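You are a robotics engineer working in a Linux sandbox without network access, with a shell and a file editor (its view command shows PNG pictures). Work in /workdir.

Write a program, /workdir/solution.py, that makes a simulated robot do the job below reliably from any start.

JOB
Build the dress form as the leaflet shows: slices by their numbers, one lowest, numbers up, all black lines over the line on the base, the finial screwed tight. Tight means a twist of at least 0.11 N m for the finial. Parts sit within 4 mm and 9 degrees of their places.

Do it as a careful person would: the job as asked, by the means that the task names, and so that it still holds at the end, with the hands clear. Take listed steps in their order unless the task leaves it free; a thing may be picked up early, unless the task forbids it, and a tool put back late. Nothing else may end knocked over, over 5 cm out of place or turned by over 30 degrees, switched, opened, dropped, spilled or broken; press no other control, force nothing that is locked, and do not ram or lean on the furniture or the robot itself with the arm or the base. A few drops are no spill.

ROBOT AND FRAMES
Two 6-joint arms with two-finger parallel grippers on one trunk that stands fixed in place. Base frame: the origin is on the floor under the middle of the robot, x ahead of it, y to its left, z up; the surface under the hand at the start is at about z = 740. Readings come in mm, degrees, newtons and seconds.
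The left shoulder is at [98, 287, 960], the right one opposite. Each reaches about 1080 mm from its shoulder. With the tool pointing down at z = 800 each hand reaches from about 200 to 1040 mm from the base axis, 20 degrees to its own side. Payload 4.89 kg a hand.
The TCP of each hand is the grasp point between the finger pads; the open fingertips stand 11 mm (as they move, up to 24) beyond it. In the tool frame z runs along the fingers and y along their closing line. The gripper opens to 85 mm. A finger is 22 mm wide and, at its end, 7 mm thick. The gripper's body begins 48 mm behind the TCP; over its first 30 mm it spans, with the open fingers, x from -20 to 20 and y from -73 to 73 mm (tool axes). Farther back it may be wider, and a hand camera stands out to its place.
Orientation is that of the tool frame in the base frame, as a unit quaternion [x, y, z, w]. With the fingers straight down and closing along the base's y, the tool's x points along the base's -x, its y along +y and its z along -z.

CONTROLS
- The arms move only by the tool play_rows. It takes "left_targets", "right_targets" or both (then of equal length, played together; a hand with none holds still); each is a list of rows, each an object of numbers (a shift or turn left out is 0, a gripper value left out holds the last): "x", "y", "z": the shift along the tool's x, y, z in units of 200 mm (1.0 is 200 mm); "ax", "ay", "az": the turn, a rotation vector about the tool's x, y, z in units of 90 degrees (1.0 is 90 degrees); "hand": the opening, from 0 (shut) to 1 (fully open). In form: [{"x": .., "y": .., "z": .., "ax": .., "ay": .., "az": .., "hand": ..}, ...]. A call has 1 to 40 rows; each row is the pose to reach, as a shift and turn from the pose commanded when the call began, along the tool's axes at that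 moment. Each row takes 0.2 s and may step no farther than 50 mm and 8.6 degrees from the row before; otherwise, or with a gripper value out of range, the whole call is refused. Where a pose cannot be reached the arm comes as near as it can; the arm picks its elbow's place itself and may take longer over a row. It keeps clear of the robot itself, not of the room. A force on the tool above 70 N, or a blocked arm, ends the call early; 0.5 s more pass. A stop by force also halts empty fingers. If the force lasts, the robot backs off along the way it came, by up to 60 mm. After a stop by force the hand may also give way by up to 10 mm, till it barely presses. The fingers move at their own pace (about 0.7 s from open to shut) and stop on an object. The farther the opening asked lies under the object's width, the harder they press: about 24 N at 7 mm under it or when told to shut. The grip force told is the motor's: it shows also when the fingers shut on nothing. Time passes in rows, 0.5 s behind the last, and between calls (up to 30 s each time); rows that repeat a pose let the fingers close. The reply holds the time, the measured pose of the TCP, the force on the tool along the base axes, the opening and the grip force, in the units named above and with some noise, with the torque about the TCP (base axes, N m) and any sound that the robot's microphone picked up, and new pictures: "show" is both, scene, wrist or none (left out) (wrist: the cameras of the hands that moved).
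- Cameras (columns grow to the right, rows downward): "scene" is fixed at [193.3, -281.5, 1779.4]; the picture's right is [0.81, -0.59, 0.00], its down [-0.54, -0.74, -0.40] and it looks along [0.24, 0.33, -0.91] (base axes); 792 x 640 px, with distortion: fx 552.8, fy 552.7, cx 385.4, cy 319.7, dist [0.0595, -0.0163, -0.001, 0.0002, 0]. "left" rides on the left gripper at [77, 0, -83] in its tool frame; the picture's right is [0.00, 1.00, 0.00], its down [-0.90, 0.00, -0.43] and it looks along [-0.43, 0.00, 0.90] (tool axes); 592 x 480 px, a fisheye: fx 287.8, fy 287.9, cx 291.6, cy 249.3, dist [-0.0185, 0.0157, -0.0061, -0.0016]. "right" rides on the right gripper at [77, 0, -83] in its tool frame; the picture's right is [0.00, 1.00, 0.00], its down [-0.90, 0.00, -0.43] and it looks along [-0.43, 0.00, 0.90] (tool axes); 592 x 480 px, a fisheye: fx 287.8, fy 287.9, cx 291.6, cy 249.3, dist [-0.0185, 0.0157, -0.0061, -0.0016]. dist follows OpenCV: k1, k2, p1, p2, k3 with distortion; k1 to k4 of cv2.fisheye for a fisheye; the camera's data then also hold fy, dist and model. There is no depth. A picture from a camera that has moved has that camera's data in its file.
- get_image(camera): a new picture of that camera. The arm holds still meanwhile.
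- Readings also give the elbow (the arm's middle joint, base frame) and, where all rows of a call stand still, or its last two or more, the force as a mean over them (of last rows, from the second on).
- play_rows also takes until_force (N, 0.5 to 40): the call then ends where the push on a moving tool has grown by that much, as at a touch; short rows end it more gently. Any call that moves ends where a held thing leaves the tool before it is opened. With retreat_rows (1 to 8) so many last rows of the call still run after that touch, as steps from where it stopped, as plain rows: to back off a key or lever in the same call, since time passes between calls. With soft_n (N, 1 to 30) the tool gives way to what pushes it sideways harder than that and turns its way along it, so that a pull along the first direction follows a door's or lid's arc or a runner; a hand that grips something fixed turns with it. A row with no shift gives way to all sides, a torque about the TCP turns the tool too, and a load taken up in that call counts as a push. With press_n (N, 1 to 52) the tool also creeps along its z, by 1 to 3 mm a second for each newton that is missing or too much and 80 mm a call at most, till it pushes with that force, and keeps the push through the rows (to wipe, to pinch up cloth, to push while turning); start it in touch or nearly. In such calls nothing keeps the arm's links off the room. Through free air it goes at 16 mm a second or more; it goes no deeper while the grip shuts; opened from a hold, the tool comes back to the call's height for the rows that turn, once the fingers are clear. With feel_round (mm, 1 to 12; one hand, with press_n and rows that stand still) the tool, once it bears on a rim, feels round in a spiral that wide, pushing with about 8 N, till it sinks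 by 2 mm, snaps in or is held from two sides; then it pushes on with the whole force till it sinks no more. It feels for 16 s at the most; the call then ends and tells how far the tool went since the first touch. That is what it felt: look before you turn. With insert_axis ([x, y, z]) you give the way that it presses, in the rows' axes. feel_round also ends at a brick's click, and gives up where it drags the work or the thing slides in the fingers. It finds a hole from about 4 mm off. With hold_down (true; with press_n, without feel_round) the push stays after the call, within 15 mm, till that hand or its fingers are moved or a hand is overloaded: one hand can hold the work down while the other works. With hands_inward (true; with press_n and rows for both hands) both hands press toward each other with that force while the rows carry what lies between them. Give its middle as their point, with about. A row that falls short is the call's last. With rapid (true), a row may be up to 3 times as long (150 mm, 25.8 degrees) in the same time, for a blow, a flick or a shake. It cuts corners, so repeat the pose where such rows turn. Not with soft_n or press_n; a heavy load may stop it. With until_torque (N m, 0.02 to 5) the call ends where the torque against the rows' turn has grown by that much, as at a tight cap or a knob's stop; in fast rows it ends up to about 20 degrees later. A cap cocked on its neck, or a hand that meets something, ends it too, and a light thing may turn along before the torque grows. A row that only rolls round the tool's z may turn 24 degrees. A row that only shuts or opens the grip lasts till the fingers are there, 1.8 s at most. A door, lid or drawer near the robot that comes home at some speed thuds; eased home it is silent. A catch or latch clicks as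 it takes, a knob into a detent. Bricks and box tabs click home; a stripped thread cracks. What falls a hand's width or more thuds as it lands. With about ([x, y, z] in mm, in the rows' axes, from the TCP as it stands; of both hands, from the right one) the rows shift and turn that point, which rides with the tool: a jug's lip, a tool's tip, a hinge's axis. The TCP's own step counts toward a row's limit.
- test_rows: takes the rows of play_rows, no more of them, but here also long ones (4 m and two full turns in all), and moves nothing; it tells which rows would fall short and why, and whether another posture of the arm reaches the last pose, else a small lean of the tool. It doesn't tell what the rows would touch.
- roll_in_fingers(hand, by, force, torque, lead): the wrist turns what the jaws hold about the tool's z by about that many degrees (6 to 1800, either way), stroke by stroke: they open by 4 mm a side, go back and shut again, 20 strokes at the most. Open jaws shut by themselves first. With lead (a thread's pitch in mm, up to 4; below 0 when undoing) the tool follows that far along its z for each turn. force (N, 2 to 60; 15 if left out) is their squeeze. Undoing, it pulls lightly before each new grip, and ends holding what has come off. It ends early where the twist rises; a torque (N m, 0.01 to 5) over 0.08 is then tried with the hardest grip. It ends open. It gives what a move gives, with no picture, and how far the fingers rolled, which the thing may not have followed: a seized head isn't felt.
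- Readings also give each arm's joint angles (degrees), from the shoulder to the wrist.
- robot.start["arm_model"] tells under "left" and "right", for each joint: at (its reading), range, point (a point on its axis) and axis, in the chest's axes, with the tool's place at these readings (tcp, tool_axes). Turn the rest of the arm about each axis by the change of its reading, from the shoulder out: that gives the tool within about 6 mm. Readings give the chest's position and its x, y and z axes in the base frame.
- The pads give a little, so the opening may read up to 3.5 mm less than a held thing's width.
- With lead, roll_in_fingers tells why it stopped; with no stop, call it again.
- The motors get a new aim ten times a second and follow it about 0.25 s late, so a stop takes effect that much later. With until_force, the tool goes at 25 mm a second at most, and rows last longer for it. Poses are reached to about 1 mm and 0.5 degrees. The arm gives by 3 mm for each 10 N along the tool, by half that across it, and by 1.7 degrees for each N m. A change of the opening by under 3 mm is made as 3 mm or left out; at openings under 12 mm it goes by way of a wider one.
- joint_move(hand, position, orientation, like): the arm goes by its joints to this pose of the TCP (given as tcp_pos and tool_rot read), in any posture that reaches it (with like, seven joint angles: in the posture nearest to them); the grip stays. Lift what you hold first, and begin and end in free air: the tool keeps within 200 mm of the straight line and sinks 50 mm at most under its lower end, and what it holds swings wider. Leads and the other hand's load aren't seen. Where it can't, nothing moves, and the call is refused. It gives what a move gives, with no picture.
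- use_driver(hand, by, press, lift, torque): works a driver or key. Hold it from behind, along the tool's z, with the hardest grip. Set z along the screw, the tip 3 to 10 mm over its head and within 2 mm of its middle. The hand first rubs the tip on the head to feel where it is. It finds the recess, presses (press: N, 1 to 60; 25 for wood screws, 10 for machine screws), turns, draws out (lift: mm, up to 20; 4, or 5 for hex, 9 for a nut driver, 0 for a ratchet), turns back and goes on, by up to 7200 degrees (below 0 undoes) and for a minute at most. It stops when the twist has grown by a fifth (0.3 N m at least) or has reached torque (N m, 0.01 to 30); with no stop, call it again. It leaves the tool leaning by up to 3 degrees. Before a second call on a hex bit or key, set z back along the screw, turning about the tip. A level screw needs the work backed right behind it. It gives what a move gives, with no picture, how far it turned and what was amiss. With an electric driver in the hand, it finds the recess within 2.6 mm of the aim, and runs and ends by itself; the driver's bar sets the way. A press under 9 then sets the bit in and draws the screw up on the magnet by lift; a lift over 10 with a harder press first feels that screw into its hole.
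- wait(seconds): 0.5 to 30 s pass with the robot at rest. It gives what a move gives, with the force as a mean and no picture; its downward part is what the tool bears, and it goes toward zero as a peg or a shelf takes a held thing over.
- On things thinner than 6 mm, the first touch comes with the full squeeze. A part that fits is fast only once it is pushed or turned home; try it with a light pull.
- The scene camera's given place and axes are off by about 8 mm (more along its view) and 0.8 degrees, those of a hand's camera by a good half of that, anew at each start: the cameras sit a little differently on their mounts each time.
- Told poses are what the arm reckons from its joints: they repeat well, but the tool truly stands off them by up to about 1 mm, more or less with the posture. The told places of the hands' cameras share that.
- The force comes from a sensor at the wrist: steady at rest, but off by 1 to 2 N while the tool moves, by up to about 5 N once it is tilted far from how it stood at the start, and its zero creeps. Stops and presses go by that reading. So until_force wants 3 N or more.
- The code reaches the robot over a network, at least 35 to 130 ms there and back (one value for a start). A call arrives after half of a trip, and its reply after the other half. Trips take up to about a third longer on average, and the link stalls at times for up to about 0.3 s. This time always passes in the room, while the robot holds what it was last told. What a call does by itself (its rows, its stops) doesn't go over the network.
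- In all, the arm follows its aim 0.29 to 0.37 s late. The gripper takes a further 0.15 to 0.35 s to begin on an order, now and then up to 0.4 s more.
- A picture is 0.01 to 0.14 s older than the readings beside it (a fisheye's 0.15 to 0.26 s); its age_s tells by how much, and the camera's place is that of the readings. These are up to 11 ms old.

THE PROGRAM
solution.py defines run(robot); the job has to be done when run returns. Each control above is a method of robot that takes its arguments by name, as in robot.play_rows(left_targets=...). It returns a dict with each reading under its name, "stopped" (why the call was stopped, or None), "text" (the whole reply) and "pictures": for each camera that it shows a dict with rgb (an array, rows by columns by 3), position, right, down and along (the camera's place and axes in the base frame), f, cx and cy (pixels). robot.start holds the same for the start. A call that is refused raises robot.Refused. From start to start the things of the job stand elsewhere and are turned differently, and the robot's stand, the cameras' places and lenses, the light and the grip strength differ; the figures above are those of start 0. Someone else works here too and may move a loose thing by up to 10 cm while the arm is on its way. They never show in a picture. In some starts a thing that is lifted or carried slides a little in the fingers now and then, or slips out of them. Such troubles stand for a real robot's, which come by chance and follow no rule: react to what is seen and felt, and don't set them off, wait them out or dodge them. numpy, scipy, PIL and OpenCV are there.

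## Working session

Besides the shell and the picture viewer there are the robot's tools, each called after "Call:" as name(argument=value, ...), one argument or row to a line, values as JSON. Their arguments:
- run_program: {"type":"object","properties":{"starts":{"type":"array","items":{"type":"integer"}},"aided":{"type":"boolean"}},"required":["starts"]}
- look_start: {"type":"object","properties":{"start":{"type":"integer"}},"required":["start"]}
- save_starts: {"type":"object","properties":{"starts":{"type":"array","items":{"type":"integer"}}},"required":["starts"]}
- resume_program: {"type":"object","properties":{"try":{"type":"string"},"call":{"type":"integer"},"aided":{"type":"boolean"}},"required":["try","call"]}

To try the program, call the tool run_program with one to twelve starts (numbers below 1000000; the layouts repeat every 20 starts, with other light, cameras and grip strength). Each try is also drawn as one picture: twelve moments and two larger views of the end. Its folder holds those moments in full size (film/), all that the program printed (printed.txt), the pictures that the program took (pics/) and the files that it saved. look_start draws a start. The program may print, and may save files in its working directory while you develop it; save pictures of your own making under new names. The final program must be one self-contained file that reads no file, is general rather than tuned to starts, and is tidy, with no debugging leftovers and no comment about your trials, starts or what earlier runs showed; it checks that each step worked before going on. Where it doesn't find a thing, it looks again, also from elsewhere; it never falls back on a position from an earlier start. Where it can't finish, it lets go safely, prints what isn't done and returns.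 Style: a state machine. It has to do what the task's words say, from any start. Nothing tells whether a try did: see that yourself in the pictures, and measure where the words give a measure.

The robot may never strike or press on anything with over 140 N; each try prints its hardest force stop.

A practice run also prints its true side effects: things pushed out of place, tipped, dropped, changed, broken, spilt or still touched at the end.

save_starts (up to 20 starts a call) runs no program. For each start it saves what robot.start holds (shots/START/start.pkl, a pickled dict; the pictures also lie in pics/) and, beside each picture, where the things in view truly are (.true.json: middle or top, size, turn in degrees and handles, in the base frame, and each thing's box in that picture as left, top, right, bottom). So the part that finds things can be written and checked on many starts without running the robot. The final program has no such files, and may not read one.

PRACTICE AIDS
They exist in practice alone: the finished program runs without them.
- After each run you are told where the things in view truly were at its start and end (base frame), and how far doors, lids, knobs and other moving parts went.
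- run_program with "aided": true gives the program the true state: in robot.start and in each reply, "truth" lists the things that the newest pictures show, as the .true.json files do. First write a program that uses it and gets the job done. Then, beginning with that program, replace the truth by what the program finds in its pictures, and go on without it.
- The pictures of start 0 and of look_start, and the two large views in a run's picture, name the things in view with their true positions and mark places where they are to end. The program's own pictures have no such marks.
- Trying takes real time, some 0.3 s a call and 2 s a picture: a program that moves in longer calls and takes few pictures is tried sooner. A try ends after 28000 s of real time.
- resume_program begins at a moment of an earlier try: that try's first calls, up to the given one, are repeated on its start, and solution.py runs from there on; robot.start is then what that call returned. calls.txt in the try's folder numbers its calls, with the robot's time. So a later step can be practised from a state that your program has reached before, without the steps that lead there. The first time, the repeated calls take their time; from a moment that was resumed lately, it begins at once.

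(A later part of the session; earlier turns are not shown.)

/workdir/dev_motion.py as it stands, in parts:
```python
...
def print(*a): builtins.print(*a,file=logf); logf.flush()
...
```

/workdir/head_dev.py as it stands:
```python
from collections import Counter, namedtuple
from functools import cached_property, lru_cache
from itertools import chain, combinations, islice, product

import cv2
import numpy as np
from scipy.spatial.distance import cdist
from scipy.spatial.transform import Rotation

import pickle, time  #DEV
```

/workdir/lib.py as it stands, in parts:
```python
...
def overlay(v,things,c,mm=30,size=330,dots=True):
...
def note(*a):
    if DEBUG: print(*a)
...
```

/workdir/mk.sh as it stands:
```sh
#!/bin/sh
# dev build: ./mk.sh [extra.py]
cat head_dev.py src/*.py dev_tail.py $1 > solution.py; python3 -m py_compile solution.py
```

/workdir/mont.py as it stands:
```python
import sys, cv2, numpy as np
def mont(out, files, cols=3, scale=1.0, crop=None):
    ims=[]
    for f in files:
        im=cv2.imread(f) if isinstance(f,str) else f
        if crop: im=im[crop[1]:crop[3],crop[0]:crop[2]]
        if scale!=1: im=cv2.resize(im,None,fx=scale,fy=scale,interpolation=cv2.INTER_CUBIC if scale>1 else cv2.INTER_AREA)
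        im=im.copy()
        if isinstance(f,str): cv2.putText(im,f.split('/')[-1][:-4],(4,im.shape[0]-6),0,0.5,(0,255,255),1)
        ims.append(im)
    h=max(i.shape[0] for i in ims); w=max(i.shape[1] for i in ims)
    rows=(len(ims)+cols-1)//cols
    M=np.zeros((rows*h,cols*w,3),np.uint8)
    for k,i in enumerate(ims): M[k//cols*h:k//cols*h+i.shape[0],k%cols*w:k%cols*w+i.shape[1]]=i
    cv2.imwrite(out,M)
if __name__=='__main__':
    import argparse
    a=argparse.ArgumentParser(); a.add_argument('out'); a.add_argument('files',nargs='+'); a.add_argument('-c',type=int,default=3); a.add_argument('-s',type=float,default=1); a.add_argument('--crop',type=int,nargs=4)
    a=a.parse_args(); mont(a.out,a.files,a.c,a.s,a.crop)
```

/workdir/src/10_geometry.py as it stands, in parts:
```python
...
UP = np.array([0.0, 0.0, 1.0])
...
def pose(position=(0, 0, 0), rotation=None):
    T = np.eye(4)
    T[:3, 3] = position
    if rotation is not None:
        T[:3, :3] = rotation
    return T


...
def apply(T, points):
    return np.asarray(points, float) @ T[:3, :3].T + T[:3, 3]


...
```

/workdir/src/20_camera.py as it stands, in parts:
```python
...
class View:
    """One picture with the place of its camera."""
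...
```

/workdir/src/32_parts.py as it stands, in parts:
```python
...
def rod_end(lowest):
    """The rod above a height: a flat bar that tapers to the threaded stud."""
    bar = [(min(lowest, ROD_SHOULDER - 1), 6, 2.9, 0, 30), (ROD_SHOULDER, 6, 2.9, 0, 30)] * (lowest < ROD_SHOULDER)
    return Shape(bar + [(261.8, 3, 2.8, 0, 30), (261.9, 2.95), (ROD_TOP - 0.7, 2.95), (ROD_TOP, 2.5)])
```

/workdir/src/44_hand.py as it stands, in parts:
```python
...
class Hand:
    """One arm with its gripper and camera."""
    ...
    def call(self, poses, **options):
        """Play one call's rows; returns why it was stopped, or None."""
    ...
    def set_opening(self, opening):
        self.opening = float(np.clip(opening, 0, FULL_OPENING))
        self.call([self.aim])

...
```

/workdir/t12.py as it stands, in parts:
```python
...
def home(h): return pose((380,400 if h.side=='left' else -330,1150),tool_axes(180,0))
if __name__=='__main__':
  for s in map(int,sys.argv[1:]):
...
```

View /workdir/tmp/a.png

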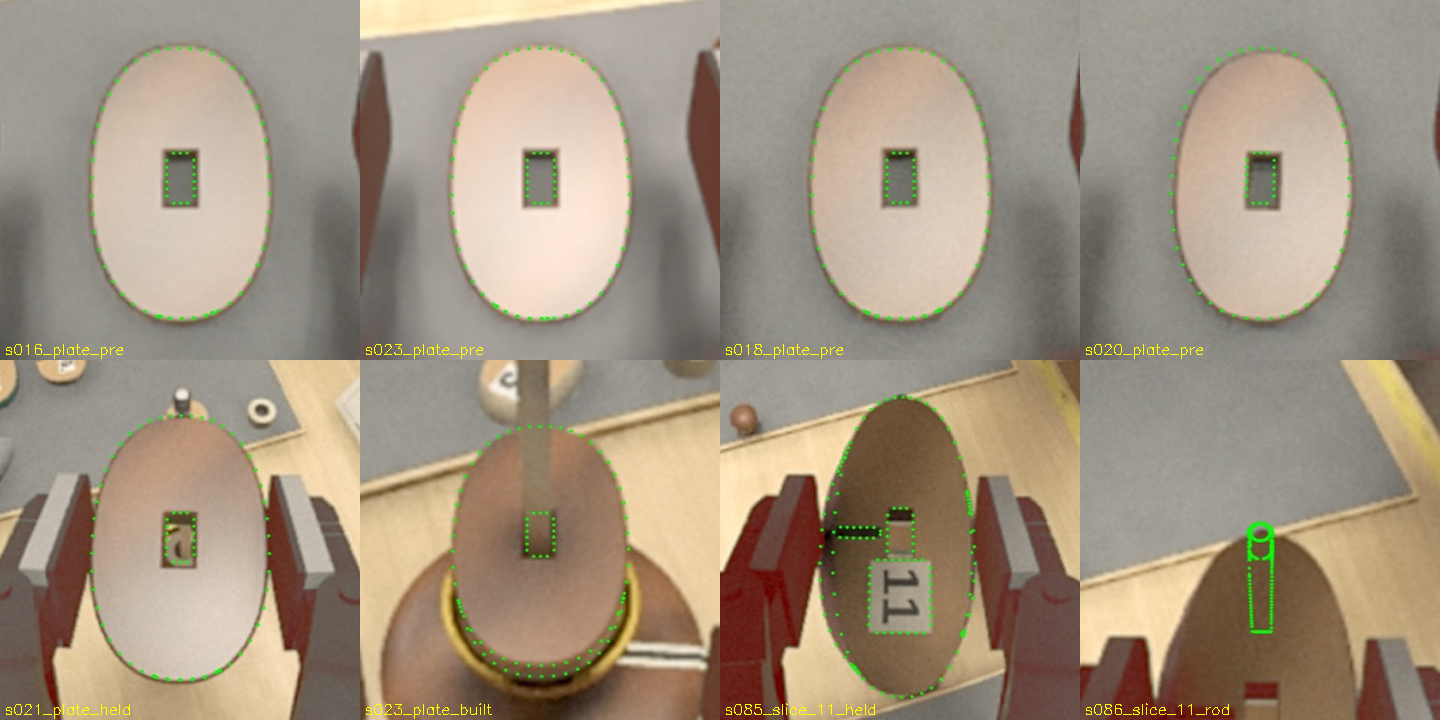

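```bash
cd /workdir && python3 mont.py tmp/a.png runs/009_start15/pics/508_right.png runs/009_start15/pics/510_right.png runs/009_start15/pics/514_right.png $(ls runs/009_start15/film/* | tail -1) -c 2; ls runs/009_start15/film; ls runs/009_start15 | grep -v "^s0"; grep -n "^rod\|^base" runs/009_start15/log.txt | cut -c1-150
```

```text
00_0s.png
01_38s.png
02_87s.png
03_115s.png
04_166s.png
05_234s.png
06_331s.png
07_494s.png
08_692s.png
09_813s.png
10_961s.png
11_1076s.png
calls.txt
film
film.png
log.txt
pics
printed.txt
room001.pkl
room019.pkl
room083.pkl
solution.py
5:base [449.02 -34.02 740.  ] wall -656.5226440429688
26:base [457.47 -28.5  740.     0.     0.    72.  ] 0.45719759365380636 mats [array([ 442.21, -343.59,  740.  ,    0.  ,    0.  ,   -0.11]), array([44
88:rod [-0.2  -0.37 -0.   -0.   -0.   -0.  ] 0.46
147:rod [-0.26 -0.54 -0.   -0.    0.    0.  ] 0.4
183:rod [ 1.1   0.74  0.    0.    0.   -0.  ] 0.39
232:rod [-1.24  0.05 -0.    0.    0.    0.  ] 0.44
268:rod [-0.37  0.27 -0.   -0.   -0.   -0.  ] 0.29
307:rod [-0.79  0.34  0.    0.    0.   -0.  ] 0.33
322:rod [-1.69  0.39  0.    0.   -0.   -0.  ] 0.3
337:rod [-0.38 -0.05  0.    0.   -0.   -0.  ] 0.2
402:rod [ 1.89 -0.55 -0.   -0.    0.    0.  ] 0.3
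447:rod [-2.1   0.02 -0.   -0.   -0.    0.  ] 0.44
465:rod [ 1.21 -0.79  0.   -0.    0.   -0.  ] 0.44
503:rod [ 0.4   0.96  0.   -0.    0.   -0.  ] 0.46
561:rod [ 1.57  0.03 -0.   -0.    0.   -0.  ] 0.54
595:rod [ 0.   -0.17  0.    0.    0.   -0.  ] 0.52
653:rod [-0.82 -0.49 -0.    0.   -0.    0.  ] 0.41
689:rod [-0.77  0.44 -0.    0.    0.    0.  ] 0.39
748:rod [ 1.21  0.07 -0.   -0.    0.    0.  ] 0.52
782:rod [-1.27 -0.45 -0.   -0.    0.   -0.  ] 0.35
844:rod [0. 0. 0. 0. 0. 0.] 0.01
```

View /workdir/tmp/a.png

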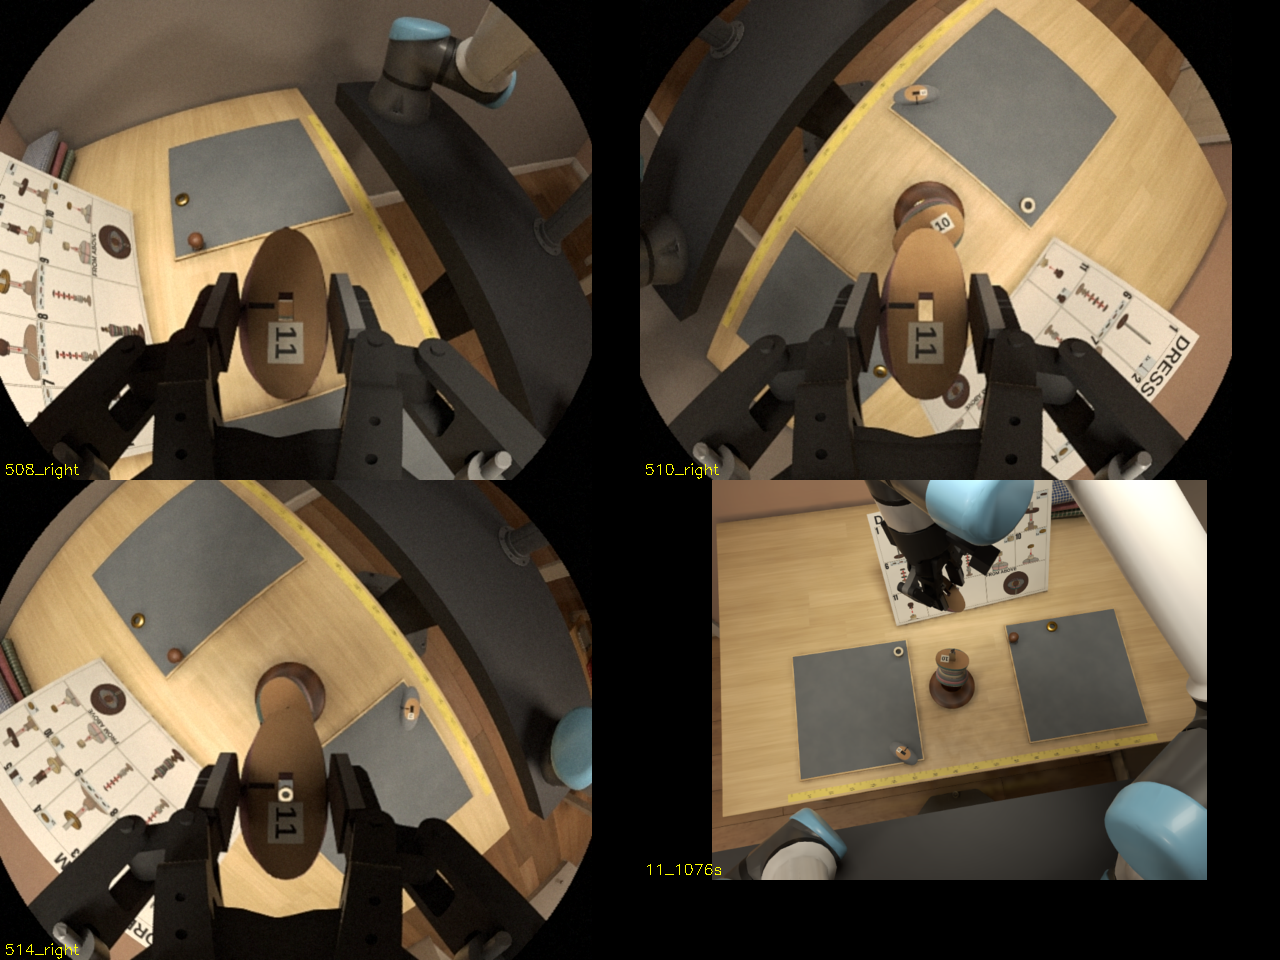

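```bash
cd /workdir
cat > exp.py <<'E'

def run(robot):
    h = Hand(robot, "right"); h.opening = 71.6; w = 49.65
    def show(tag):
        out = []
        for k in range(3):
            s = h.call([h.aim] * 2); out.append(f"{h.width}/{h.squeeze}{'L' if s else ''}")
        note('RES', tag, *out)
    def seq(tag, *asks):
        got = []
        for a in asks:
            t = h.reply['clock']; h.set_opening(a); got.append(f"{h.width}/{h.squeeze}{'L' if h.reply['stopped'] else ''}({h.reply['clock'] - t:.1f})")
        show(tag + ' ' + ' '.join(got) + ' |')
        h.set_opening(w + 15)
    for k in range(3):
        seq('A', w - 5)
        seq('B', w + 4, w + 1, w - 2, w - 5)
        seq('C', w + 1.5, w - 5)
        seq('D', w + 1.5, w - 2, w - 5, w - 8, w - 11)
        seq('E', 0)
        seq('F', w + 1.5, w - 8)
        seq('G', w - 15)
    print('done')
E
./mk.sh exp.py
```

```text
(no output)
```

Call:
resume_program(
  try="009_start1",
  call=185,
  aided=true,
)

```text
start 1: the program ran to its end; ended at 553 s after 132 calls; force stops 0; side effects: none; picture: runs/010_start1/film.png
truly, at the start (base frame, mm): dress form base middle [493.0, -96.0, 875.0], turned -58.0 degrees; stem ball middle [395.0, -305.0, 762.0], turned -135.0 degrees; pin dish middle [521.0, 180.0, 754.0], turned 32.0 degrees; stem column middle [554.0, 279.0, 765.0], turned -148.0 degrees; hip plate middle [478.0, -233.0, 750.0], turned -179.0 degrees; body slice middle [436.0, -511.0, 754.0], turned 8.0 degrees; body slice middle [290.0, 150.0, 754.0], turned -85.0 degrees; body slice middle [316.0, -239.0, 752.0], turned 74.0 degrees; body slice middle [380.0, 259.0, 754.0], turned -96.0 degrees; body slice middle [460.0, 87.0, 754.0], turned 23.0 degrees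; body slice middle [309.0, -514.0, 754.0], turned -148.0 degrees; body slice middle [302.0, 273.0, 754.0], turned -172.0 degrees; body slice middle [431.0, -424.0, 754.0], turned -115.0 degrees; body slice middle [378.0, 159.0, 754.0], turned -89.0 degrees; body slice middle [319.0, -400.0, 754.0], turned -83.0 degrees; body slice middle [454.0, 319.0, 752.0], turned -66.0 degrees
truly, at the end (base frame, mm): dress form base middle [493.0, -96.0, 875.0], turned -58.0 degrees; stem ball middle [492.0, -96.0, 774.0], turned -133.0 degrees; pin dish middle [492.0, -96.0, 794.0], turned 111.0 degrees; stem column middle [493.0, -96.0, 808.0], turned 111.0 degrees; hip plate middle [493.0, -96.0, 830.0], turned 122.0 degrees; body slice middle [494.0, -95.0, 841.0], turned -58.0 degrees; body slice middle [288.0, 170.0, 754.0], turned -85.0 degrees; body slice middle [316.0, -239.0, 752.0], turned 74.0 degrees; body slice middle [380.0, 259.0, 754.0], turned -96.0 degrees; body slice middle [460.0, 87.0, 754.0], turned 23.0 degrees; body slice middle [309.0, -514.0, 754.0], turned -148.0 degrees; body slice middle [302.0, 273.0, 754.0], turned -172.0 degrees; body slice middle [431.0, -424.0, 754.0], turned -115.0 degrees; body slice middle [378.0, 159.0, 754.0], turned -89.0 degrees; body slice middle [319.0, -400.0, 754.0], turned -83.0 degrees; body slice middle [454.0, 320.0, 752.0], turned -66.0 degrees
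done
```

```bash
cd /workdir; grep RES runs/010_start1/log.txt
```

```text
RES A 46.8/12.5(2.3) | 54.4/0.0L 46.4/11.9 47.5/12.9L
RES B 53.6/0.2(1.7) 50.8/0.0(1.6) 48.2/1.8(1.5) 44.6/8.9(1.2) | 44.6/8.7 44.6/8.4 44.6/9.1
RES C 51.1/0.1(1.3) 45.7/6.6(1.5) | 45.7/6.8 45.7/5.9 45.7/6.7
RES D 51.1/0.1(1.3) 47.2/3.5(1.6) 45.7/5.5(1.1) 43.9/11.7(1.9) 42.8/20.5(1.9) | 42.8/20.7 42.8/20.6 42.8/21.0
RES E 41.8/41.1(2.3) | 41.8/40.9 41.8/41.3 41.8/41.1
RES F 51.5/0.1(1.5) 43.9/10.7(1.9) | 43.9/10.3 43.9/10.7 43.9/11.0
RES G 41.8/39.1(2.1) | 41.8/39.4 41.8/38.5 41.8/39.0
RES A 46.1/4.4(1.3) | 46.1/5.2 46.1/4.3 46.1/3.8
RES B 53.6/0.0(1.3) 50.8/0.0(1.6) 47.9/1.7(1.6) 46.8/8.5L(1.7) | 45.4/5.6 45.4/5.2 45.4/4.8
RES C 50.8/0.0(1.3) 45.4/4.2(1.2) | 45.4/4.6 45.4/4.9 45.4/5.1
RES D 51.1/0.0(1.4) 48.2/0.9(1.5) 46.1/5.3L(1.6) 43.9/8.1(1.9) 42.5/17.9(1.6) | 42.5/17.5 42.5/18.1 42.5/17.9
RES E 40.7/36.4(2.2) | 40.7/36.6 40.7/36.9 40.7/36.2
RES F 51.5/0.0(1.4) 43.9/6.9(1.3) | 43.9/6.7 43.9/7.1 43.9/6.7
RES G 40.3/37.1(2.2) | 40.7/27.1 40.7/26.9 40.7/27.6
RES A 45.7/2.5(1.5) | 45.7/2.9 45.7/2.5 45.7/2.6
RES B 54.4/0.2(1.3) 51.1/0.1(1.5) 48.2/0.0(1.6) 44.6/3.9(1.5) | 44.6/3.7 44.6/4.2 44.6/4.1
RES C 51.1/0.0(1.3) 45.4/2.8(1.3) | 45.4/3.2 45.4/2.8 45.4/2.8
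RES D 51.1/0.1(1.3) 47.9/0.1(1.6) 44.6/3.8(1.5) 43.6/7.6L(2.1) 41.8/13.8(1.7) | 41.8/14.3 41.8/13.9 41.8/14.3
RES E 39.6/41.5(2.1) | 39.6/41.3 39.6/40.8 39.6/41.8
RES F 50.8/0.1(1.3) 43.9/9.6L(1.8) | 43.6/8.8L 46.4/1.8L 43.2/4.4
RES G 39.2/25.1(2.1) | 39.2/25.3 39.2/24.4 39.2/25.1
```

```bash
cd /workdir/runs && for s in 1 15; do echo START $s; grep -E "^== .* align|^hold|^rod|^rel|^BLOCK|^felt|^SHOULDER|^seated|^built" 009_start$s/log.txt | python3 -c "
import sys,re
def nums(l): return [float(x) for x in re.findall(r'-?\d+\.?\d*(?:e-?\d+)?', l)]
for l in sys.stdin:
    if l.startswith('=='): print('\n'+l[3:-7].ljust(9),end=' ')
    elif l.startswith('hold'): n=nums(l); print('H',' '.join('%.1f'%x for x in n[:6]),end=' | ')
    elif l.startswith('rod'): n=nums(l); print('R %.1f %.1f'%(n[0],n[1]),end=' | ')
    elif l.startswith('rel'): n=nums(l); print('rel %.2f %.2f a %.1f %.1f %.1f'%(n[0],n[1],*n[3:6]),end=' | ')
    elif l.startswith('felt'): n=nums(l); print('felt %.2f %.2f %.1f'%tuple(n[:3]),end=' | ')
    elif l.startswith('built'): n=nums(l); print('B z%.1f q%.2f'%(n[2],n[6]),end=' | ')
    else: print(l.split()[0][:5], '%.1f'%nums(l)[0],end=' | ')
"; echo; done
```

```text
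START 1

ball      H -0.8 -0.1 0.9 -0.0 1.3 0.0 | R 0.4 -0.2 | rel -0.34 -0.30 a -0.1 0.3 -0.1 | seate 1.3 | B z1.0 q0.44 | 
dish      H -0.5 0.4 -0.3 -0.0 -0.2 -0.0 | R -1.1 -0.3 | rel 0.11 -0.14 a 0.2 -0.0 0.2 | seate 0.1 | B z-0.4 q0.55 | 
column    H -0.1 0.2 0.1 0.0 -0.1 0.0 | R 0.5 0.4 | rel 0.42 -0.04 a 0.1 0.2 0.2 | seate 0.9 | B z0.9 q0.53 | H -0.4 -0.1 1.1 -0.0 0.5 0.6 | 
plate     H 0.3 0.2 0.3 0.0 -0.1 -0.0 | R -0.1 0.1 | rel -0.42 -0.04 a 0.0 0.0 0.1 | seate 2.1 | B z-0.4 q0.45 | 
slice 1   H -0.4 0.0 0.4 -0.0 -0.1 0.3 | R 0.7 -0.1 | rel 0.17 0.58 a -0.1 0.0 -0.3 | BLOCK 268.5 | felt 0.61 0.21 191.4 | seate 0.7 | B z0.2 q0.38 | 
slice 2   H -0.4 0.2 0.5 -0.0 0.4 0.8 | R -0.2 -0.0 | rel 0.12 -0.12 a -0.1 -0.1 -0.0 | BLOCK 269.1 | felt 0.09 0.40 193.3 | seate 0.6 | B z0.4 q0.41 | H -0.8 -0.2 0.5 0.1 0.2 -0.3 | 
slice 3   H 0.5 0.1 1.1 0.0 0.4 -0.4 | R 0.3 0.1 | rel -0.41 -0.19 a 0.1 0.0 0.0 | seate 0.9 | B z0.8 q0.36 | H 0.4 0.4 0.8 -0.0 0.2 -0.8 | 
slice 4   H 0.2 0.1 0.7 -0.0 -0.3 0.2 | R -1.2 0.5 | rel -0.03 0.28 a 0.1 0.1 0.0 | BLOCK 269.7 | felt -0.72 0.12 213.7 | seate 0.5 | B z-0.2 q0.44 | 
slice 5   H 0.2 0.6 -0.0 0.0 -0.1 0.2 | R 0.3 -0.8 | rel 0.25 0.38 a -0.2 0.1 -0.0 | seate -0.5 | B z0.0 q0.36 | 
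slice 6   H 0.2 0.2 0.1 -0.0 0.4 0.6 | R 0.3 0.4 | rel -0.32 -0.30 a 0.2 -0.1 0.4 | seate 6.0 | B z-1.9 q0.39 | 
slice 7   H 0.0 0.5 0.2 -0.0 -0.0 0.4 | R 0.1 -0.3 | rel 0.42 0.38 a -0.0 0.1 0.1 | seate 1.1 | B z-0.5 q0.43 | H -1.1 0.2 0.6 -0.0 0.3 0.3 | 
slice 8   H -0.2 -0.0 1.8 -0.2 2.7 0.0 | R -0.7 0.8 | rel 0.68 0.37 a 0.0 -0.2 0.0 | SHOUL 250.4 | 
slice 8   H 0.4 -0.0 -0.1 0.0 -0.5 0.2 | R -0.0 1.2 | rel -0.06 0.71 a 0.0 0.1 0.9 | SHOUL 246.4 | seate 2.2 | B z-2.0 q0.25 | 
slice 9   H 0.1 0.5 -0.2 -0.0 -0.1 0.2 | R -0.3 -2.7 | rel -0.36 0.59 a 0.2 0.1 0.0 | seate 5.3 | B z-0.3 q0.39 | H -1.4 0.6 0.8 -0.1 0.9 0.7 | H -1.1 -0.3 0.9 0.1 -0.1 0.6 | 
slice 10  H 0.2 -0.2 0.6 0.1 0.2 -0.1 | R 0.3 0.4 | rel -0.06 0.03 a -0.2 -0.2 0.0 | seate -0.5 | B z-1.2 q0.45 | H -0.7 0.6 0.1 0.0 0.8 0.1 | 
slice 11  H -0.4 0.1 0.9 -0.0 0.1 -0.1 | R 1.0 0.6 | rel 0.59 0.51 a 0.2 0.2 -0.2 | BLOCK 269.3 | felt 0.21 -0.34 213.5 | seate -1.1 | B z-0.4 q0.37 | 
slice 12  H -0.9 0.7 0.2 0.0 0.1 0.4 | 
START 15
H -0.3 0.3 0.3 -0.0 1.1 0.0 | 
ball      H -0.7 0.2 0.6 -0.0 1.2 0.0 | R -0.2 -0.4 | rel -0.12 0.01 a 0.2 0.2 0.3 | seate 0.2 | B z-0.1 q0.36 | H 0.0 0.0 0.4 -0.0 -0.5 -0.0 | 
dish      H -0.1 0.1 -0.8 0.0 -0.4 0.0 | R -0.3 -0.5 | rel 0.14 -0.79 a -0.2 -0.0 -0.3 | seate -0.5 | B z0.8 q0.53 | 
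column    H 0.6 -0.0 0.2 0.0 0.0 -0.0 | R 1.1 0.7 | rel -0.37 0.50 a -0.2 -0.3 -0.0 | seate -0.2 | B z-2.2 q0.49 | 
plate     H 0.0 0.3 -0.2 -0.0 -0.7 0.3 | R -1.2 0.1 | rel 0.02 0.23 a 0.3 0.1 -0.1 | seate -0.3 | B z-0.2 q0.48 | 
slice 1   H -0.6 0.2 0.2 0.0 -0.2 -0.3 | R -0.4 0.3 | rel -0.77 0.62 a -0.1 -0.3 0.3 | BLOCK 268.4 | felt 0.34 -0.45 200.1 | seate 7.6 | B z0.6 q0.48 | 
slice 2   H -0.1 0.4 -0.3 -0.0 0.9 -0.0 | R -0.8 0.3 | rel -1.12 1.08 a 0.0 0.2 0.1 | SHOUL 252.8 | 
slice 2   H -0.9 -0.3 -0.1 0.0 -0.1 -0.5 | R -1.7 0.4 | rel -0.31 -0.03 a -0.1 0.1 -0.0 | SHOUL 254.7 | 
slice 2   H 0.8 0.1 -0.0 -0.0 -0.0 -0.2 | R -0.4 -0.1 | rel -0.06 -0.05 a 0.0 0.4 -0.5 | BLOCK 267.2 | felt 4.60 -0.12 247.9 | SHOUL 246.8 | seate -0.7 | B z-1.9 q0.15 | H -1.1 0.3 0.2 -0.1 0.5 -0.1 | 
slice 3   H 0.3 0.9 -0.5 -0.1 -0.6 0.6 | R 1.9 -0.6 | rel 0.00 -0.16 a -0.1 -0.1 0.1 | BLOCK 270.0 | felt 3.70 0.49 252.7 | SHOUL 247.0 | H 0.3 0.2 -0.1 0.0 -0.5 0.6 | 
slice 3   H -0.2 0.2 0.3 0.0 0.1 0.7 | R -2.1 0.0 | rel -0.03 -0.28 a 0.0 -0.2 -0.0 | BLOCK 268.6 | felt 1.95 -0.31 254.0 | SHOUL 253.9 | 
slice 3   H 0.6 0.1 0.4 -0.0 3.6 -0.1 | R 1.2 -0.8 | rel -0.81 -0.70 a -0.0 -0.5 0.1 | BLOCK 268.8 | felt 0.06 -0.58 212.1 | seate 1.5 | B z1.6 q0.45 | 
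slice 4   H 0.4 0.3 0.2 -0.0 -0.5 0.1 | R 0.4 1.0 | rel -0.05 -0.18 a -0.1 -0.3 0.4 | seate -0.8 | B z-1.3 q0.45 | H -0.8 0.2 -0.1 -0.0 0.6 -0.4 | 
slice 5   H 0.2 0.6 -0.2 0.0 -0.7 -0.2 | R 1.6 0.0 | rel 0.39 -0.35 a 0.2 0.2 -0.2 | seate -0.4 | B z-0.2 q0.48 | 
slice 6   H -0.9 0.5 -0.0 -0.0 -0.5 -0.4 | R 0.0 -0.2 | rel 0.98 0.17 a 0.0 -0.2 0.2 | seate 9.2 | B z0.6 q0.54 | H -0.3 -0.1 -0.1 0.0 -0.0 -0.1 | 
slice 7   H 0.8 -0.0 0.7 -0.0 1.3 -0.2 | R -0.8 -0.5 | rel 0.18 -0.40 a 0.1 0.1 0.1 | seate -0.2 | B z-1.4 q0.51 | 
slice 8   H -0.5 0.1 0.1 -0.0 0.2 -0.4 | R -0.8 0.4 | rel -0.11 -0.53 a 0.2 -0.0 -0.3 | seate -0.3 | B z-0.1 q0.49 | H 0.0 0.0 0.3 0.0 0.1 -0.2 | 
slice 9   H -0.6 0.7 0.2 -0.0 1.2 -0.5 | R 1.2 0.1 | rel -0.32 -0.36 a -0.1 0.2 0.3 | seate -0.4 | B z-0.9 q0.51 | 
slice 10  H -0.6 0.1 -0.2 0.0 -0.4 -0.4 | R -1.3 -0.5 | rel -0.18 0.07 a -0.2 -0.1 0.1 | seate -0.9 | B z-1.2 q0.58 | 
slice 11  H -0.4 0.5 0.6 -0.1 -0.6 0.2 | R 0.0 0.0 | 
slice 11  
```

```bash
cd /workdir/runs && sed -n '309,358p' 009_start15/log.txt | grep -v "snap\|^hold\|^rod" | cut -c1-175 ; echo; sed -n '404,420p' 009_start15/log.txt | cut -c1-250; echo; sed -n '748,778p' 009_start1/log.txt | grep -v "snap\|^hold\|^rod" | cut -c1-175
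```

```text
== slice 2 thread
l 8  [ 457.56  -21.13 1034.82] err [-1.36 -0.67  0.38 -0.14  0.09  0.11] F [0.6 2.  0. ] w 47.2 5.2 t 360.1  
rel [ -1.12   1.08 272.21   0.04   0.17   0.11] tool 1.0885913140653496
l 7 {'until_force': 3} [ 457.56  -21.13 1028.82] err [-0.46 -0.47 -0.12 -0.23  0.03  0.15] F [-0.1  1.5  0.2] w 47.2 5.3 t 362.2  
== slice 2 lower
l 14 {'until_force': 6} [ 457.56  -21.13 1015.8 ] err [-0.06  1.03  0.   -0.26 -0.18  0.08] F [1.3 3.6 0.7] w 46.8 7.6 t 364.6 stopped in row 9 (left hand): the force on the t
SHOULDER at 252.81872154585525
l 1 {'press_n': 5, 'feel_round': 3, 'insert_axis': [-0.8101783585132077, -0.0005656959265091052, 0.5861831688004725]} [ 457.6  -19.1 1014.3] err [ 0.    0.    0.    0.   -0.37
l 6  [ 457.6   -19.1  1042.83] err [-0.4   0.3  -1.43  0.1  -0.24  0.08] F [ 0.4  1.7 -0.4] w 50.4 15.6 t 383.7  
== slice 2 align
l 8  [ 474.5    31.2  1042.82] err [-0.4   0.4  -1.22  0.1  -0.24  0.08] F [ 0.5  2.4 -0.3] w 50.4 16.1 t 386.1  
== slice 2 thread
l 8  [ 456.58  -21.64 1034.92] err [-0.08 -0.26 -1.12 -0.09 -0.04 -0.04] F [0.1 2.  0.4] w 50.4 15.7 t 388.5  
rel [ -0.31  -0.03 270.7   -0.06   0.08  -0.04] tool -0.007426733407742598
l 6 {'until_force': 3} [ 456.58  -21.64 1028.92] err [ 0.12 -0.36 -0.52 -0.09 -0.04 -0.04] F [0.2 2.  0.3] w 50.4 15.9 t 390.4  
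== slice 2 lower
l 14 {'until_force': 6} [ 456.58  -21.64 1017.8 ] err [ 0.22  1.14  0.   -0.09 -0.04 -0.04] F [1.2 3.3 0.2] w 50.4 15.6 t 392.7 stopped in row 9 (left hand): the force on the 
SHOULDER at 254.69981188407493
l 1 {'press_n': 5, 'feel_round': 3, 'insert_axis': [-0.8112715144054374, -0.0005179104286653859, 0.5846693609922593]} [ 457.9  -20.3 1009.4] err [ 0.    0.    0.   -0.64  0.26
l 6  [ 457.9  -20.3 1042.8] err [ 0.1  -0.4   0.   -0.55  0.13 -0.93] F [ 0.3  1.9 -0.8] w 50.4 15.7 t 408.7  
== slice 2 align
l 8  [ 473.07   30.83 1042.92] err [ 0.53 -0.93 -0.32 -0.4   0.12 -0.38] F [0.7 2.4 0.3] w 50.4 15.8 t 411.2  
== slice 2 thread
l 8  [ 456.34  -22.86 1034.93] err [ 0.16  0.06  0.37 -0.35  0.13 -0.48] F [0.3 1.9 0.2] w 50.4 15.9 t 413.5  
rel [ -0.06  -0.05 272.23   0.01   0.37  -0.48] tool -0.13062031166531432
l 7 {'until_force': 3} [ 456.35  -22.85 1030.3 ] err [ 0.05  0.15 -0.   -0.25  0.09 -0.33] F [0.4 2.6 1. ] w 50.4 15.6 t 415.6 stopped in row 7 (left hand): the force on the t
BLOCKED at 267.23155204699685
l 1 {'press_n': 5, 'feel_round': 3, 'insert_axis': [-0.8125418293851165, -0.0009101707465220348, 0.5829021762600493]} [ 457.9  -18.4 1011. ] err [ 0.    0.    0.   -0.2  -0.06
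felt to [  4.6   -0.12 247.92  -0.12   0.28  -0.23]
== slice 2 lower
l 5 {'until_force': 6} [ 457.9  -18.4 1009.9] err [ 0.3   0.1   0.   -0.2  -0.06 -0.09] F [ 1.3  1.9 -0.7] w 50.4 15.5 t 423.4 stopped in row 3 (left hand): the force on the t
SHOULDER at 246.82125197541535
l 1 {'press_n': 5, 'feel_round': 3, 'insert_axis': [-0.8125418293851165, -0.0009101707465220348, 0.5829021762600493]} [458.  -18.1 962.1] err [0.   0.   0.   0.13 0.37 0.86] F
l 8  [458.   -18.1  880.12] err [-0.4   0.   -0.12  0.23  0.32  0.97] F [0.4 1.2 0.1] w 50.4 15.7 t 437.9  
l 9 {'until_force': 3} [457.88 -18.1  869.4 ] err [ 0.12 -0.1   0.    0.16  0.23  0.68] F [0.8 2.1 1.1] w 50.4 15.6 t 440.3 stopped in row 9 (left hand): the force on the tool
seated at -0.7406985020379295
== slice 2 release
l 1  [457.88 -18.1  869.4 ] err [ 0.12 -0.1   0.1   0.16  0.23  0.68] F [0.96 2.24 0.76] w 64.3 0.0 t 441.6  
l 5  [474.77  36.18 910.24] err [-0.97  0.02  0.66  0.1   0.31  0.65] F [ 0.5  2.3 -0.1] w 64.3 0.0 t 443.2  
built [ 0.11 -0.02 -1.9   0.03 -0.01 -0.08] 0.15
== slice 2 choose

== slice 3 thread
r 8  [ 458.63  -21.16 1034.9 ] err [ 0.07 -0.04 -0.3   0.   -0.16  0.12] F [-0.8  1.7 -0.3] w 44.8 4.0 t 496.1  
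rel [  0.    -0.16 271.49  -0.15  -0.05   0.12] tool -0.08121297891112289
r 6 {'until_force': 3} [ 458.65  -21.17 1033.1 ] err [-0.05  0.17  0.    0.   -0.11  0.08] F [-0.9  2.  -0.3] w 44.8 4.1 t 497.6 stopped in row 5 (right hand): the force on the tool changed by as much as was asked; the  
BLOCKED at 269.99192611925514
r 1 {'press_n': 5, 'feel_round': 3, 'insert_axis': [-0.8252699934169033, -0.0007006705889041684, 0.5647379454458412]} [ 459.6  -17.2 1015.7] err [ 0.    0.    0.   -0.7   0.77 -0.04] F [-0.62  2.16  3.73] w 47.6 10.5 t 518.2  the right tool went sinc
felt to [  3.7    0.49 252.74   0.47   0.89  -0.  ]
== slice 3 lower
r 7 {'until_force': 6} [ 459.6  -17.2 1010. ] err [ 0.2   0.2   0.   -0.14  0.84 -0.97] F [-1.2  1.4 -0.5] w 47.6 10.7 t 519.6 stopped in row 4 (right hand): the force on the tool changed by as much as was asked; the  
SHOULDER at 246.95138035397983
r 1 {'press_n': 5, 'feel_round': 3, 'insert_axis': [-0.8252699934169033, -0.0007006705889041684, 0.5647379454458412]} [ 460.4  -17.1 1001.5] err [ 0.    0.    0.   -0.95  1.76 -2.13] F [-1.03  1.41  3.96] w 47.6 10.3 t 527.3 stopped in row 1 (right h
r 10  [460.4  -17.1  891.87] err [-1.8  -1.2   0.53 -0.93  1.65 -1.98] F [3.4 3.3 2.7] w 47.6 11.6 t 529.9  
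TROUBLE the arm fell short
== slice 3 recover
r 2  [458.6 -18.3 892.4] err [ 0.   0.  -0.1  0.   0.   0. ] F [3.29 3.39 2.42] w 47.6 12.3 t 531.0  
r 12  [ 458.6   -18.3  1047.78] err [-0.9  -0.3  -0.28 -0.02  0.11 -0.16] F [-0.8  1.3 -1.1] w 47.6 10.9 t 534.0  
== slice 3 set_down

== slice 8 thread
r 8  [ 485.37  -89.78 1033.22] err [ 0.63 -0.32 -0.42 -0.17 -0.11  0.03] F [0.  1.9 0.8] w 43.9 3.6 t 860.5  
rel [  0.68   0.37 271.41   0.01  -0.21   0.03] tool -0.3527916824190706
r 6 {'until_force': 3} [ 485.37  -89.78 1027.22] err [ 0.43  0.18 -0.32 -0.17 -0.11  0.03] F [-0.4  1.8  1.2] w 43.9 4.1 t 862.4  
== slice 8 lower
r 14 {'until_force': 6} [ 485.37  -89.78 1011.8 ] err [-0.07  0.18  0.    0.01 -0.1  -0.04] F [0.2 1.2 1.3] w 47.2 19.4 t 865.2 stopped in row 11 (right hand): the force on th
SHOULDER at 250.39115166556843
r 1 {'press_n': 5, 'feel_round': 3, 'insert_axis': [-0.791109668911829, -0.004160948854681835, 0.6116601820119117]} [ 486.   -89.  1008.5] err [ 0.    0.    0.   -0.28 -0.24  
r 6  [ 486.    -89.   1041.16] err [ 0.9   0.6  -1.66 -0.22  0.09  1.81] F [0.2 2.1 0.3] w 47.5 25.5 t 884.4  
== slice 8 align
r 8  [ 455.99  -43.28 1041.22] err [-0.39 -0.72 -0.82 -0.14  0.04  1.29] F [0.3 2.1 0.8] w 47.5 26.2 t 886.8  
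== slice 8 thread
r 8  [ 486.49  -89.36 1033.22] err [ 0.51  0.26 -1.12  0.11  0.06  0.95] F [-0.1  2.1  0.8] w 47.5 25.6 t 889.2  
rel [ -0.06   0.71 270.66   0.01   0.13   0.95] tool -0.5634503981649709
r 6 {'until_force': 3} [ 486.49  -89.36 1027.22] err [ 0.91  0.46 -0.52  0.02  0.11  0.34] F [-1.3  1.4  1.8] w 47.5 25.7 t 891.3  
== slice 8 lower
r 14 {'until_force': 6} [ 486.49  -89.36 1007.8 ] err [-0.09  0.66  0.    0.02  0.11  0.34] F [-1.8  2.2  0.3] w 47.5 26.6 t 894.5 stopped in row 13 (right hand): the force on
SHOULDER at 246.3667783361791
r 1 {'press_n': 5, 'feel_round': 3, 'insert_axis': [-0.7958772501026823, -0.00403746133504448, 0.605444548802746]} [483.6 -89.6 953.1] err [ 0.    0.    0.    0.25 -0.42  0.45
r 11 {'until_force': 3} [483.6 -89.6 942.6] err [ 0.2   0.3   0.    0.25 -0.42  0.45] F [0.1 2.2 1.9] w 47.5 25.6 t 905.6 stopped in row 9 (right hand): the force on the tool 
seated at 2.214899492031691
== slice 8 release
r 1  [483.6 -89.6 942.6] err [ 0.2   0.3   0.    0.25 -0.42  0.45] F [0.21 2.08 1.48] w 62.3 0.0 t 907.1  
r 5  [454.43 -42.13 984.98] err [ 0.37 -0.07  0.52  0.25 -0.42  0.45] F [0.2 1.8 0.6] w 62.3 0.1 t 908.9  
built [-0.08 -0.14 -1.99  0.03 -0.19 -0.24] 0.25
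== slice 8 choose
```

```bash
cd /workdir && cat > t14.py <<'E'
from lib import *
import sys,re
def load(f):
    d,T=pickle.load(open(f,'rb')); v=View.__new__(View); v.__dict__.update(d); return v,T
if __name__=='__main__':
    fs=sorted(glob.glob(f'runs/{sys.argv[1]}/*_rod.jpg'))[int(sys.argv[2]):int(sys.argv[3])]; ims=[]
    for f in fs:
        v,T=load(f[:f.rindex('/')+5]+'.pkl'); v.hidden[:]=0
        im=overlay(v,[],apply(T,(0,0,4)),15,240); B=T@pose(-260*UP)
        im2=overlay(v,[(rod_end(240),B)],apply(T,(0,0,4)),15,240)
        cv2.putText(im,f.split('/')[-1][:-8],(3,12),0,0.4,(0,255,255)); ims.append(np.vstack([im,im2]))
    mont('tmp/a.png',ims,6)
E
python3 t14.py 009_start15 2 14
```

```text
(no output)
```

View /workdir/tmp/a.png

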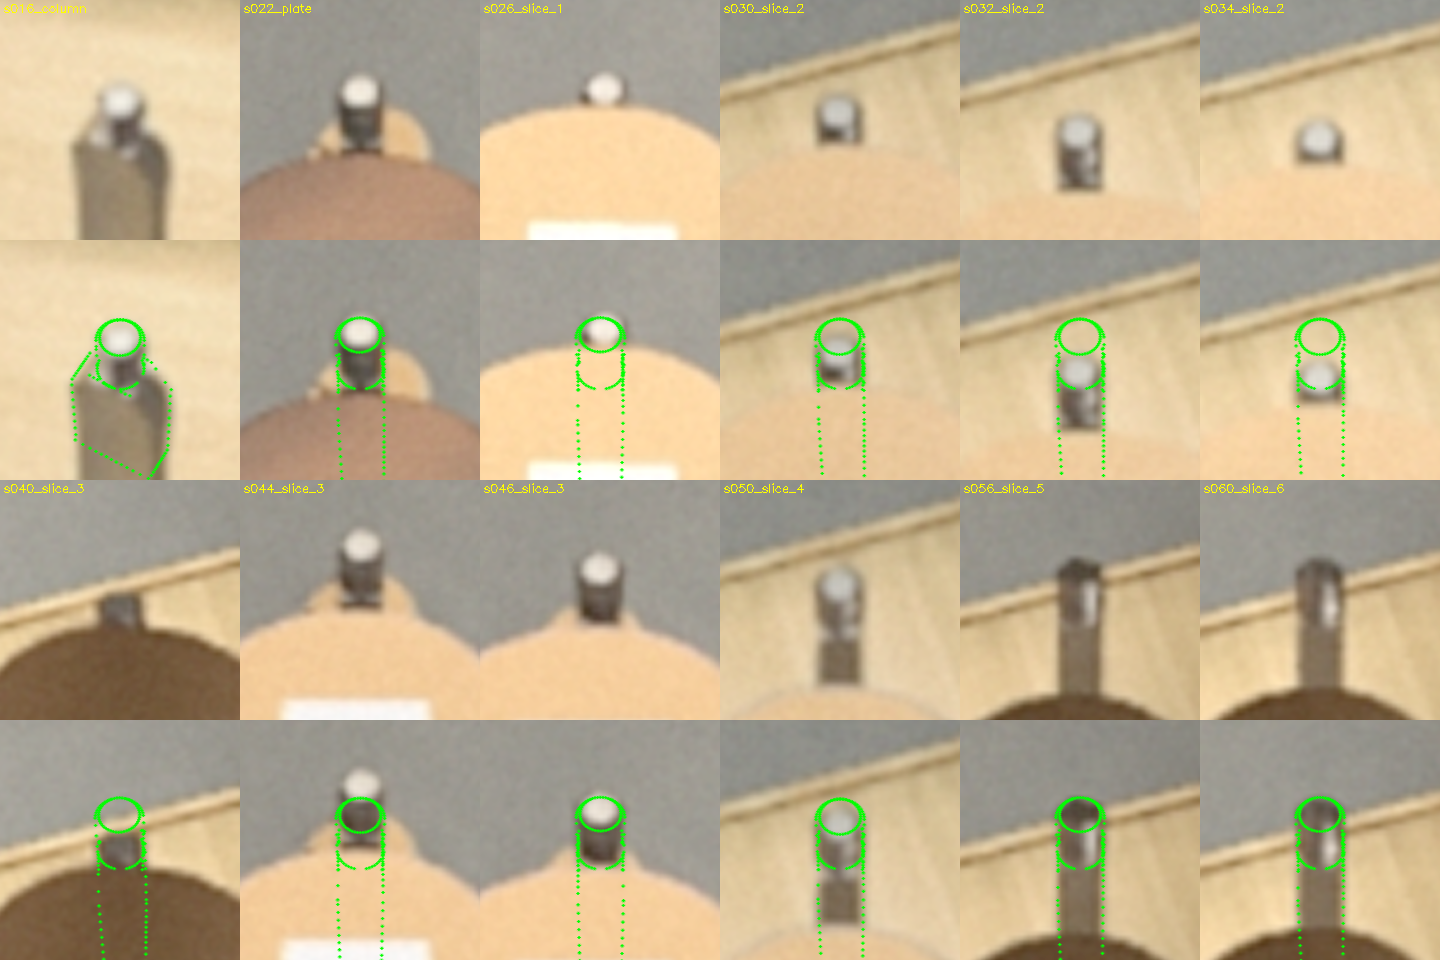

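```bash
cd /workdir && python3 t14.py 009_start1 4 16
```

```text
(no output)
```

View /workdir/tmp/a.png

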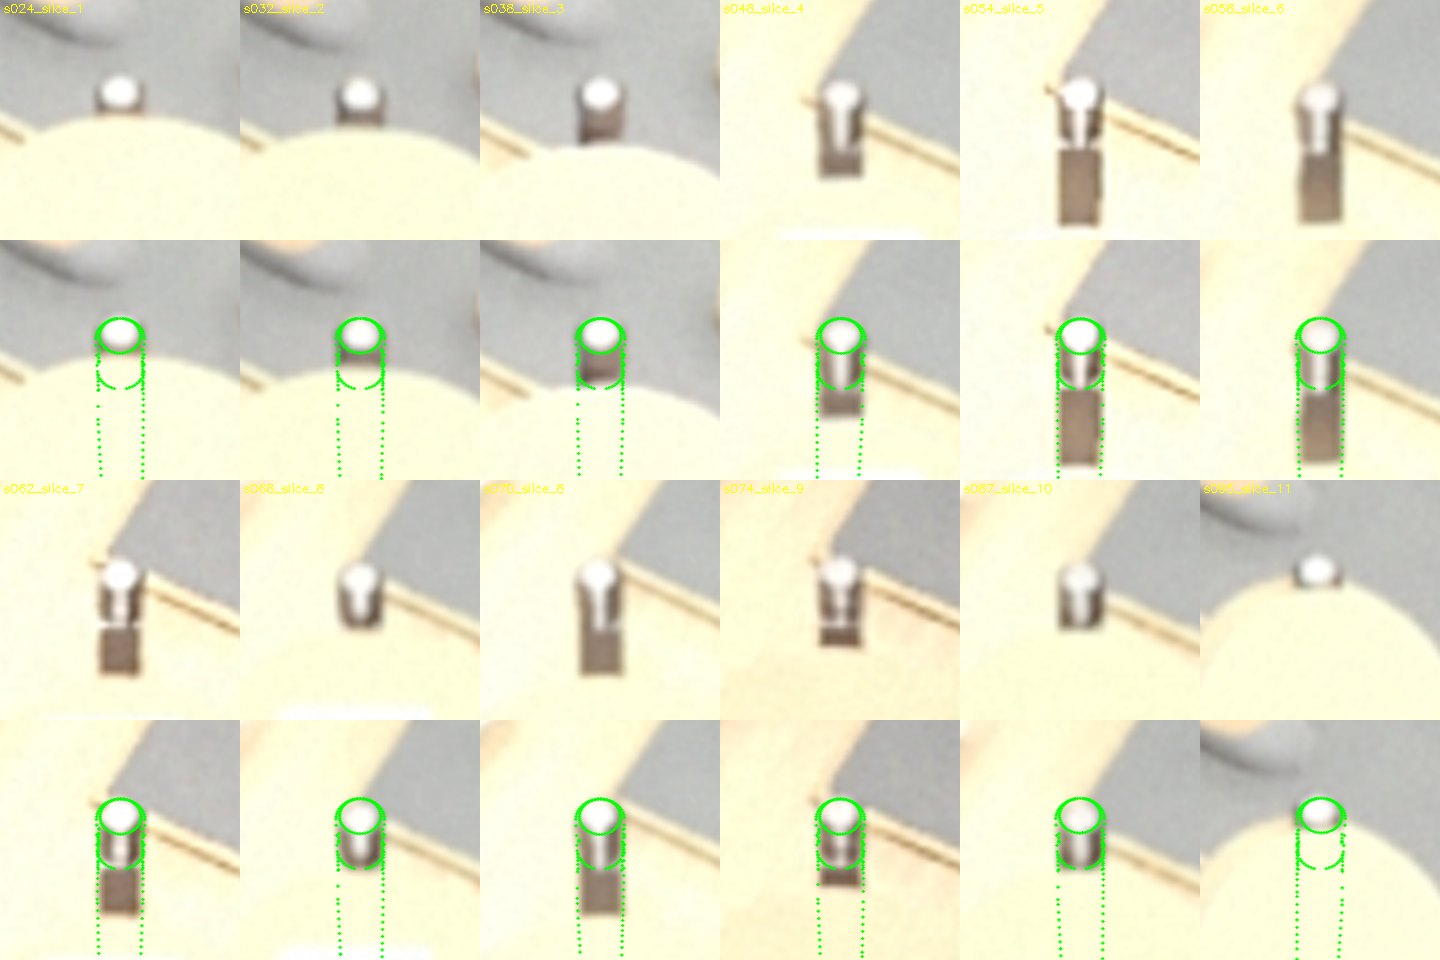

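```bash
cd /workdir && python3 mont.py tmp/a.png runs/009_start1/s06[4-79]*.jpg runs/009_start1/s071*.jpg runs/009_start1/s07[7-8]*.jpg runs/009_start1/s09[89]*.jpg -c 5 -s 1.0; sed -n '731,748p' runs/009_start1/log.txt | cut -c1-150
```

```text
== slice 8 approach
r 2  [354.11 -86.96 807.76] err [ 0.19  0.06 -0.06 -0.16  0.    0.18] F [-1.5  0.8  1.3] w 69.5 0.0 t 848.4  
seen [ 0.47  0.47  0.    0.   -0.   -0.38] 0.45 True
   snap 66
reads 0.97 0.88
== slice 8 grip
r 3  [354.65 -87.41 786.76] err [ 0.45  0.11  0.54 -0.2  -0.04  0.13] F [-1.4  0.6  2. ] w 69.5 0.1 t 849.8  
r 5 {'until_force': 4} [354.65 -87.41 762.76] err [-0.15  0.51 -0.06 -0.2  -0.04  0.13] F [-1.4  0.7  1.9] w 69.5 0.0 t 851.5  
r 1  [354.65 -87.41 762.76] err [-0.15  0.71  0.34  0.31 -0.11  0.16] F [-1.46  1.02  2.2 ] w 43.9 3.7 t 852.8  
r 2  [354.65 -87.41 762.76] err [-0.15  0.71  0.34  0.31 -0.11  0.16] F [-1.16  1.28  3.06] w 43.9 4.0 t 853.9  
r 4  [354.65 -87.41 807.76] err [-0.45  0.11  0.14  0.27 -0.15  0.09] F [-1.5  0.6  0.7] w 43.9 4.0 t 855.4  
== slice 8 align
r 9  [ 455.53  -43.54 1042.56] err [ 1.27 -0.46  0.14  0.02  0.28 -0.04] F [0.2 2.1 0.1] w 43.9 4.3 t 858.0  
hold [-0.24 -0.04  1.78 -0.24  2.71  0.02] 0.46
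   snap 67
rod [-0.74  0.76 -0.   -0.    0.   -0.  ] 0.41
   snap 68
== slice 8 thread
```

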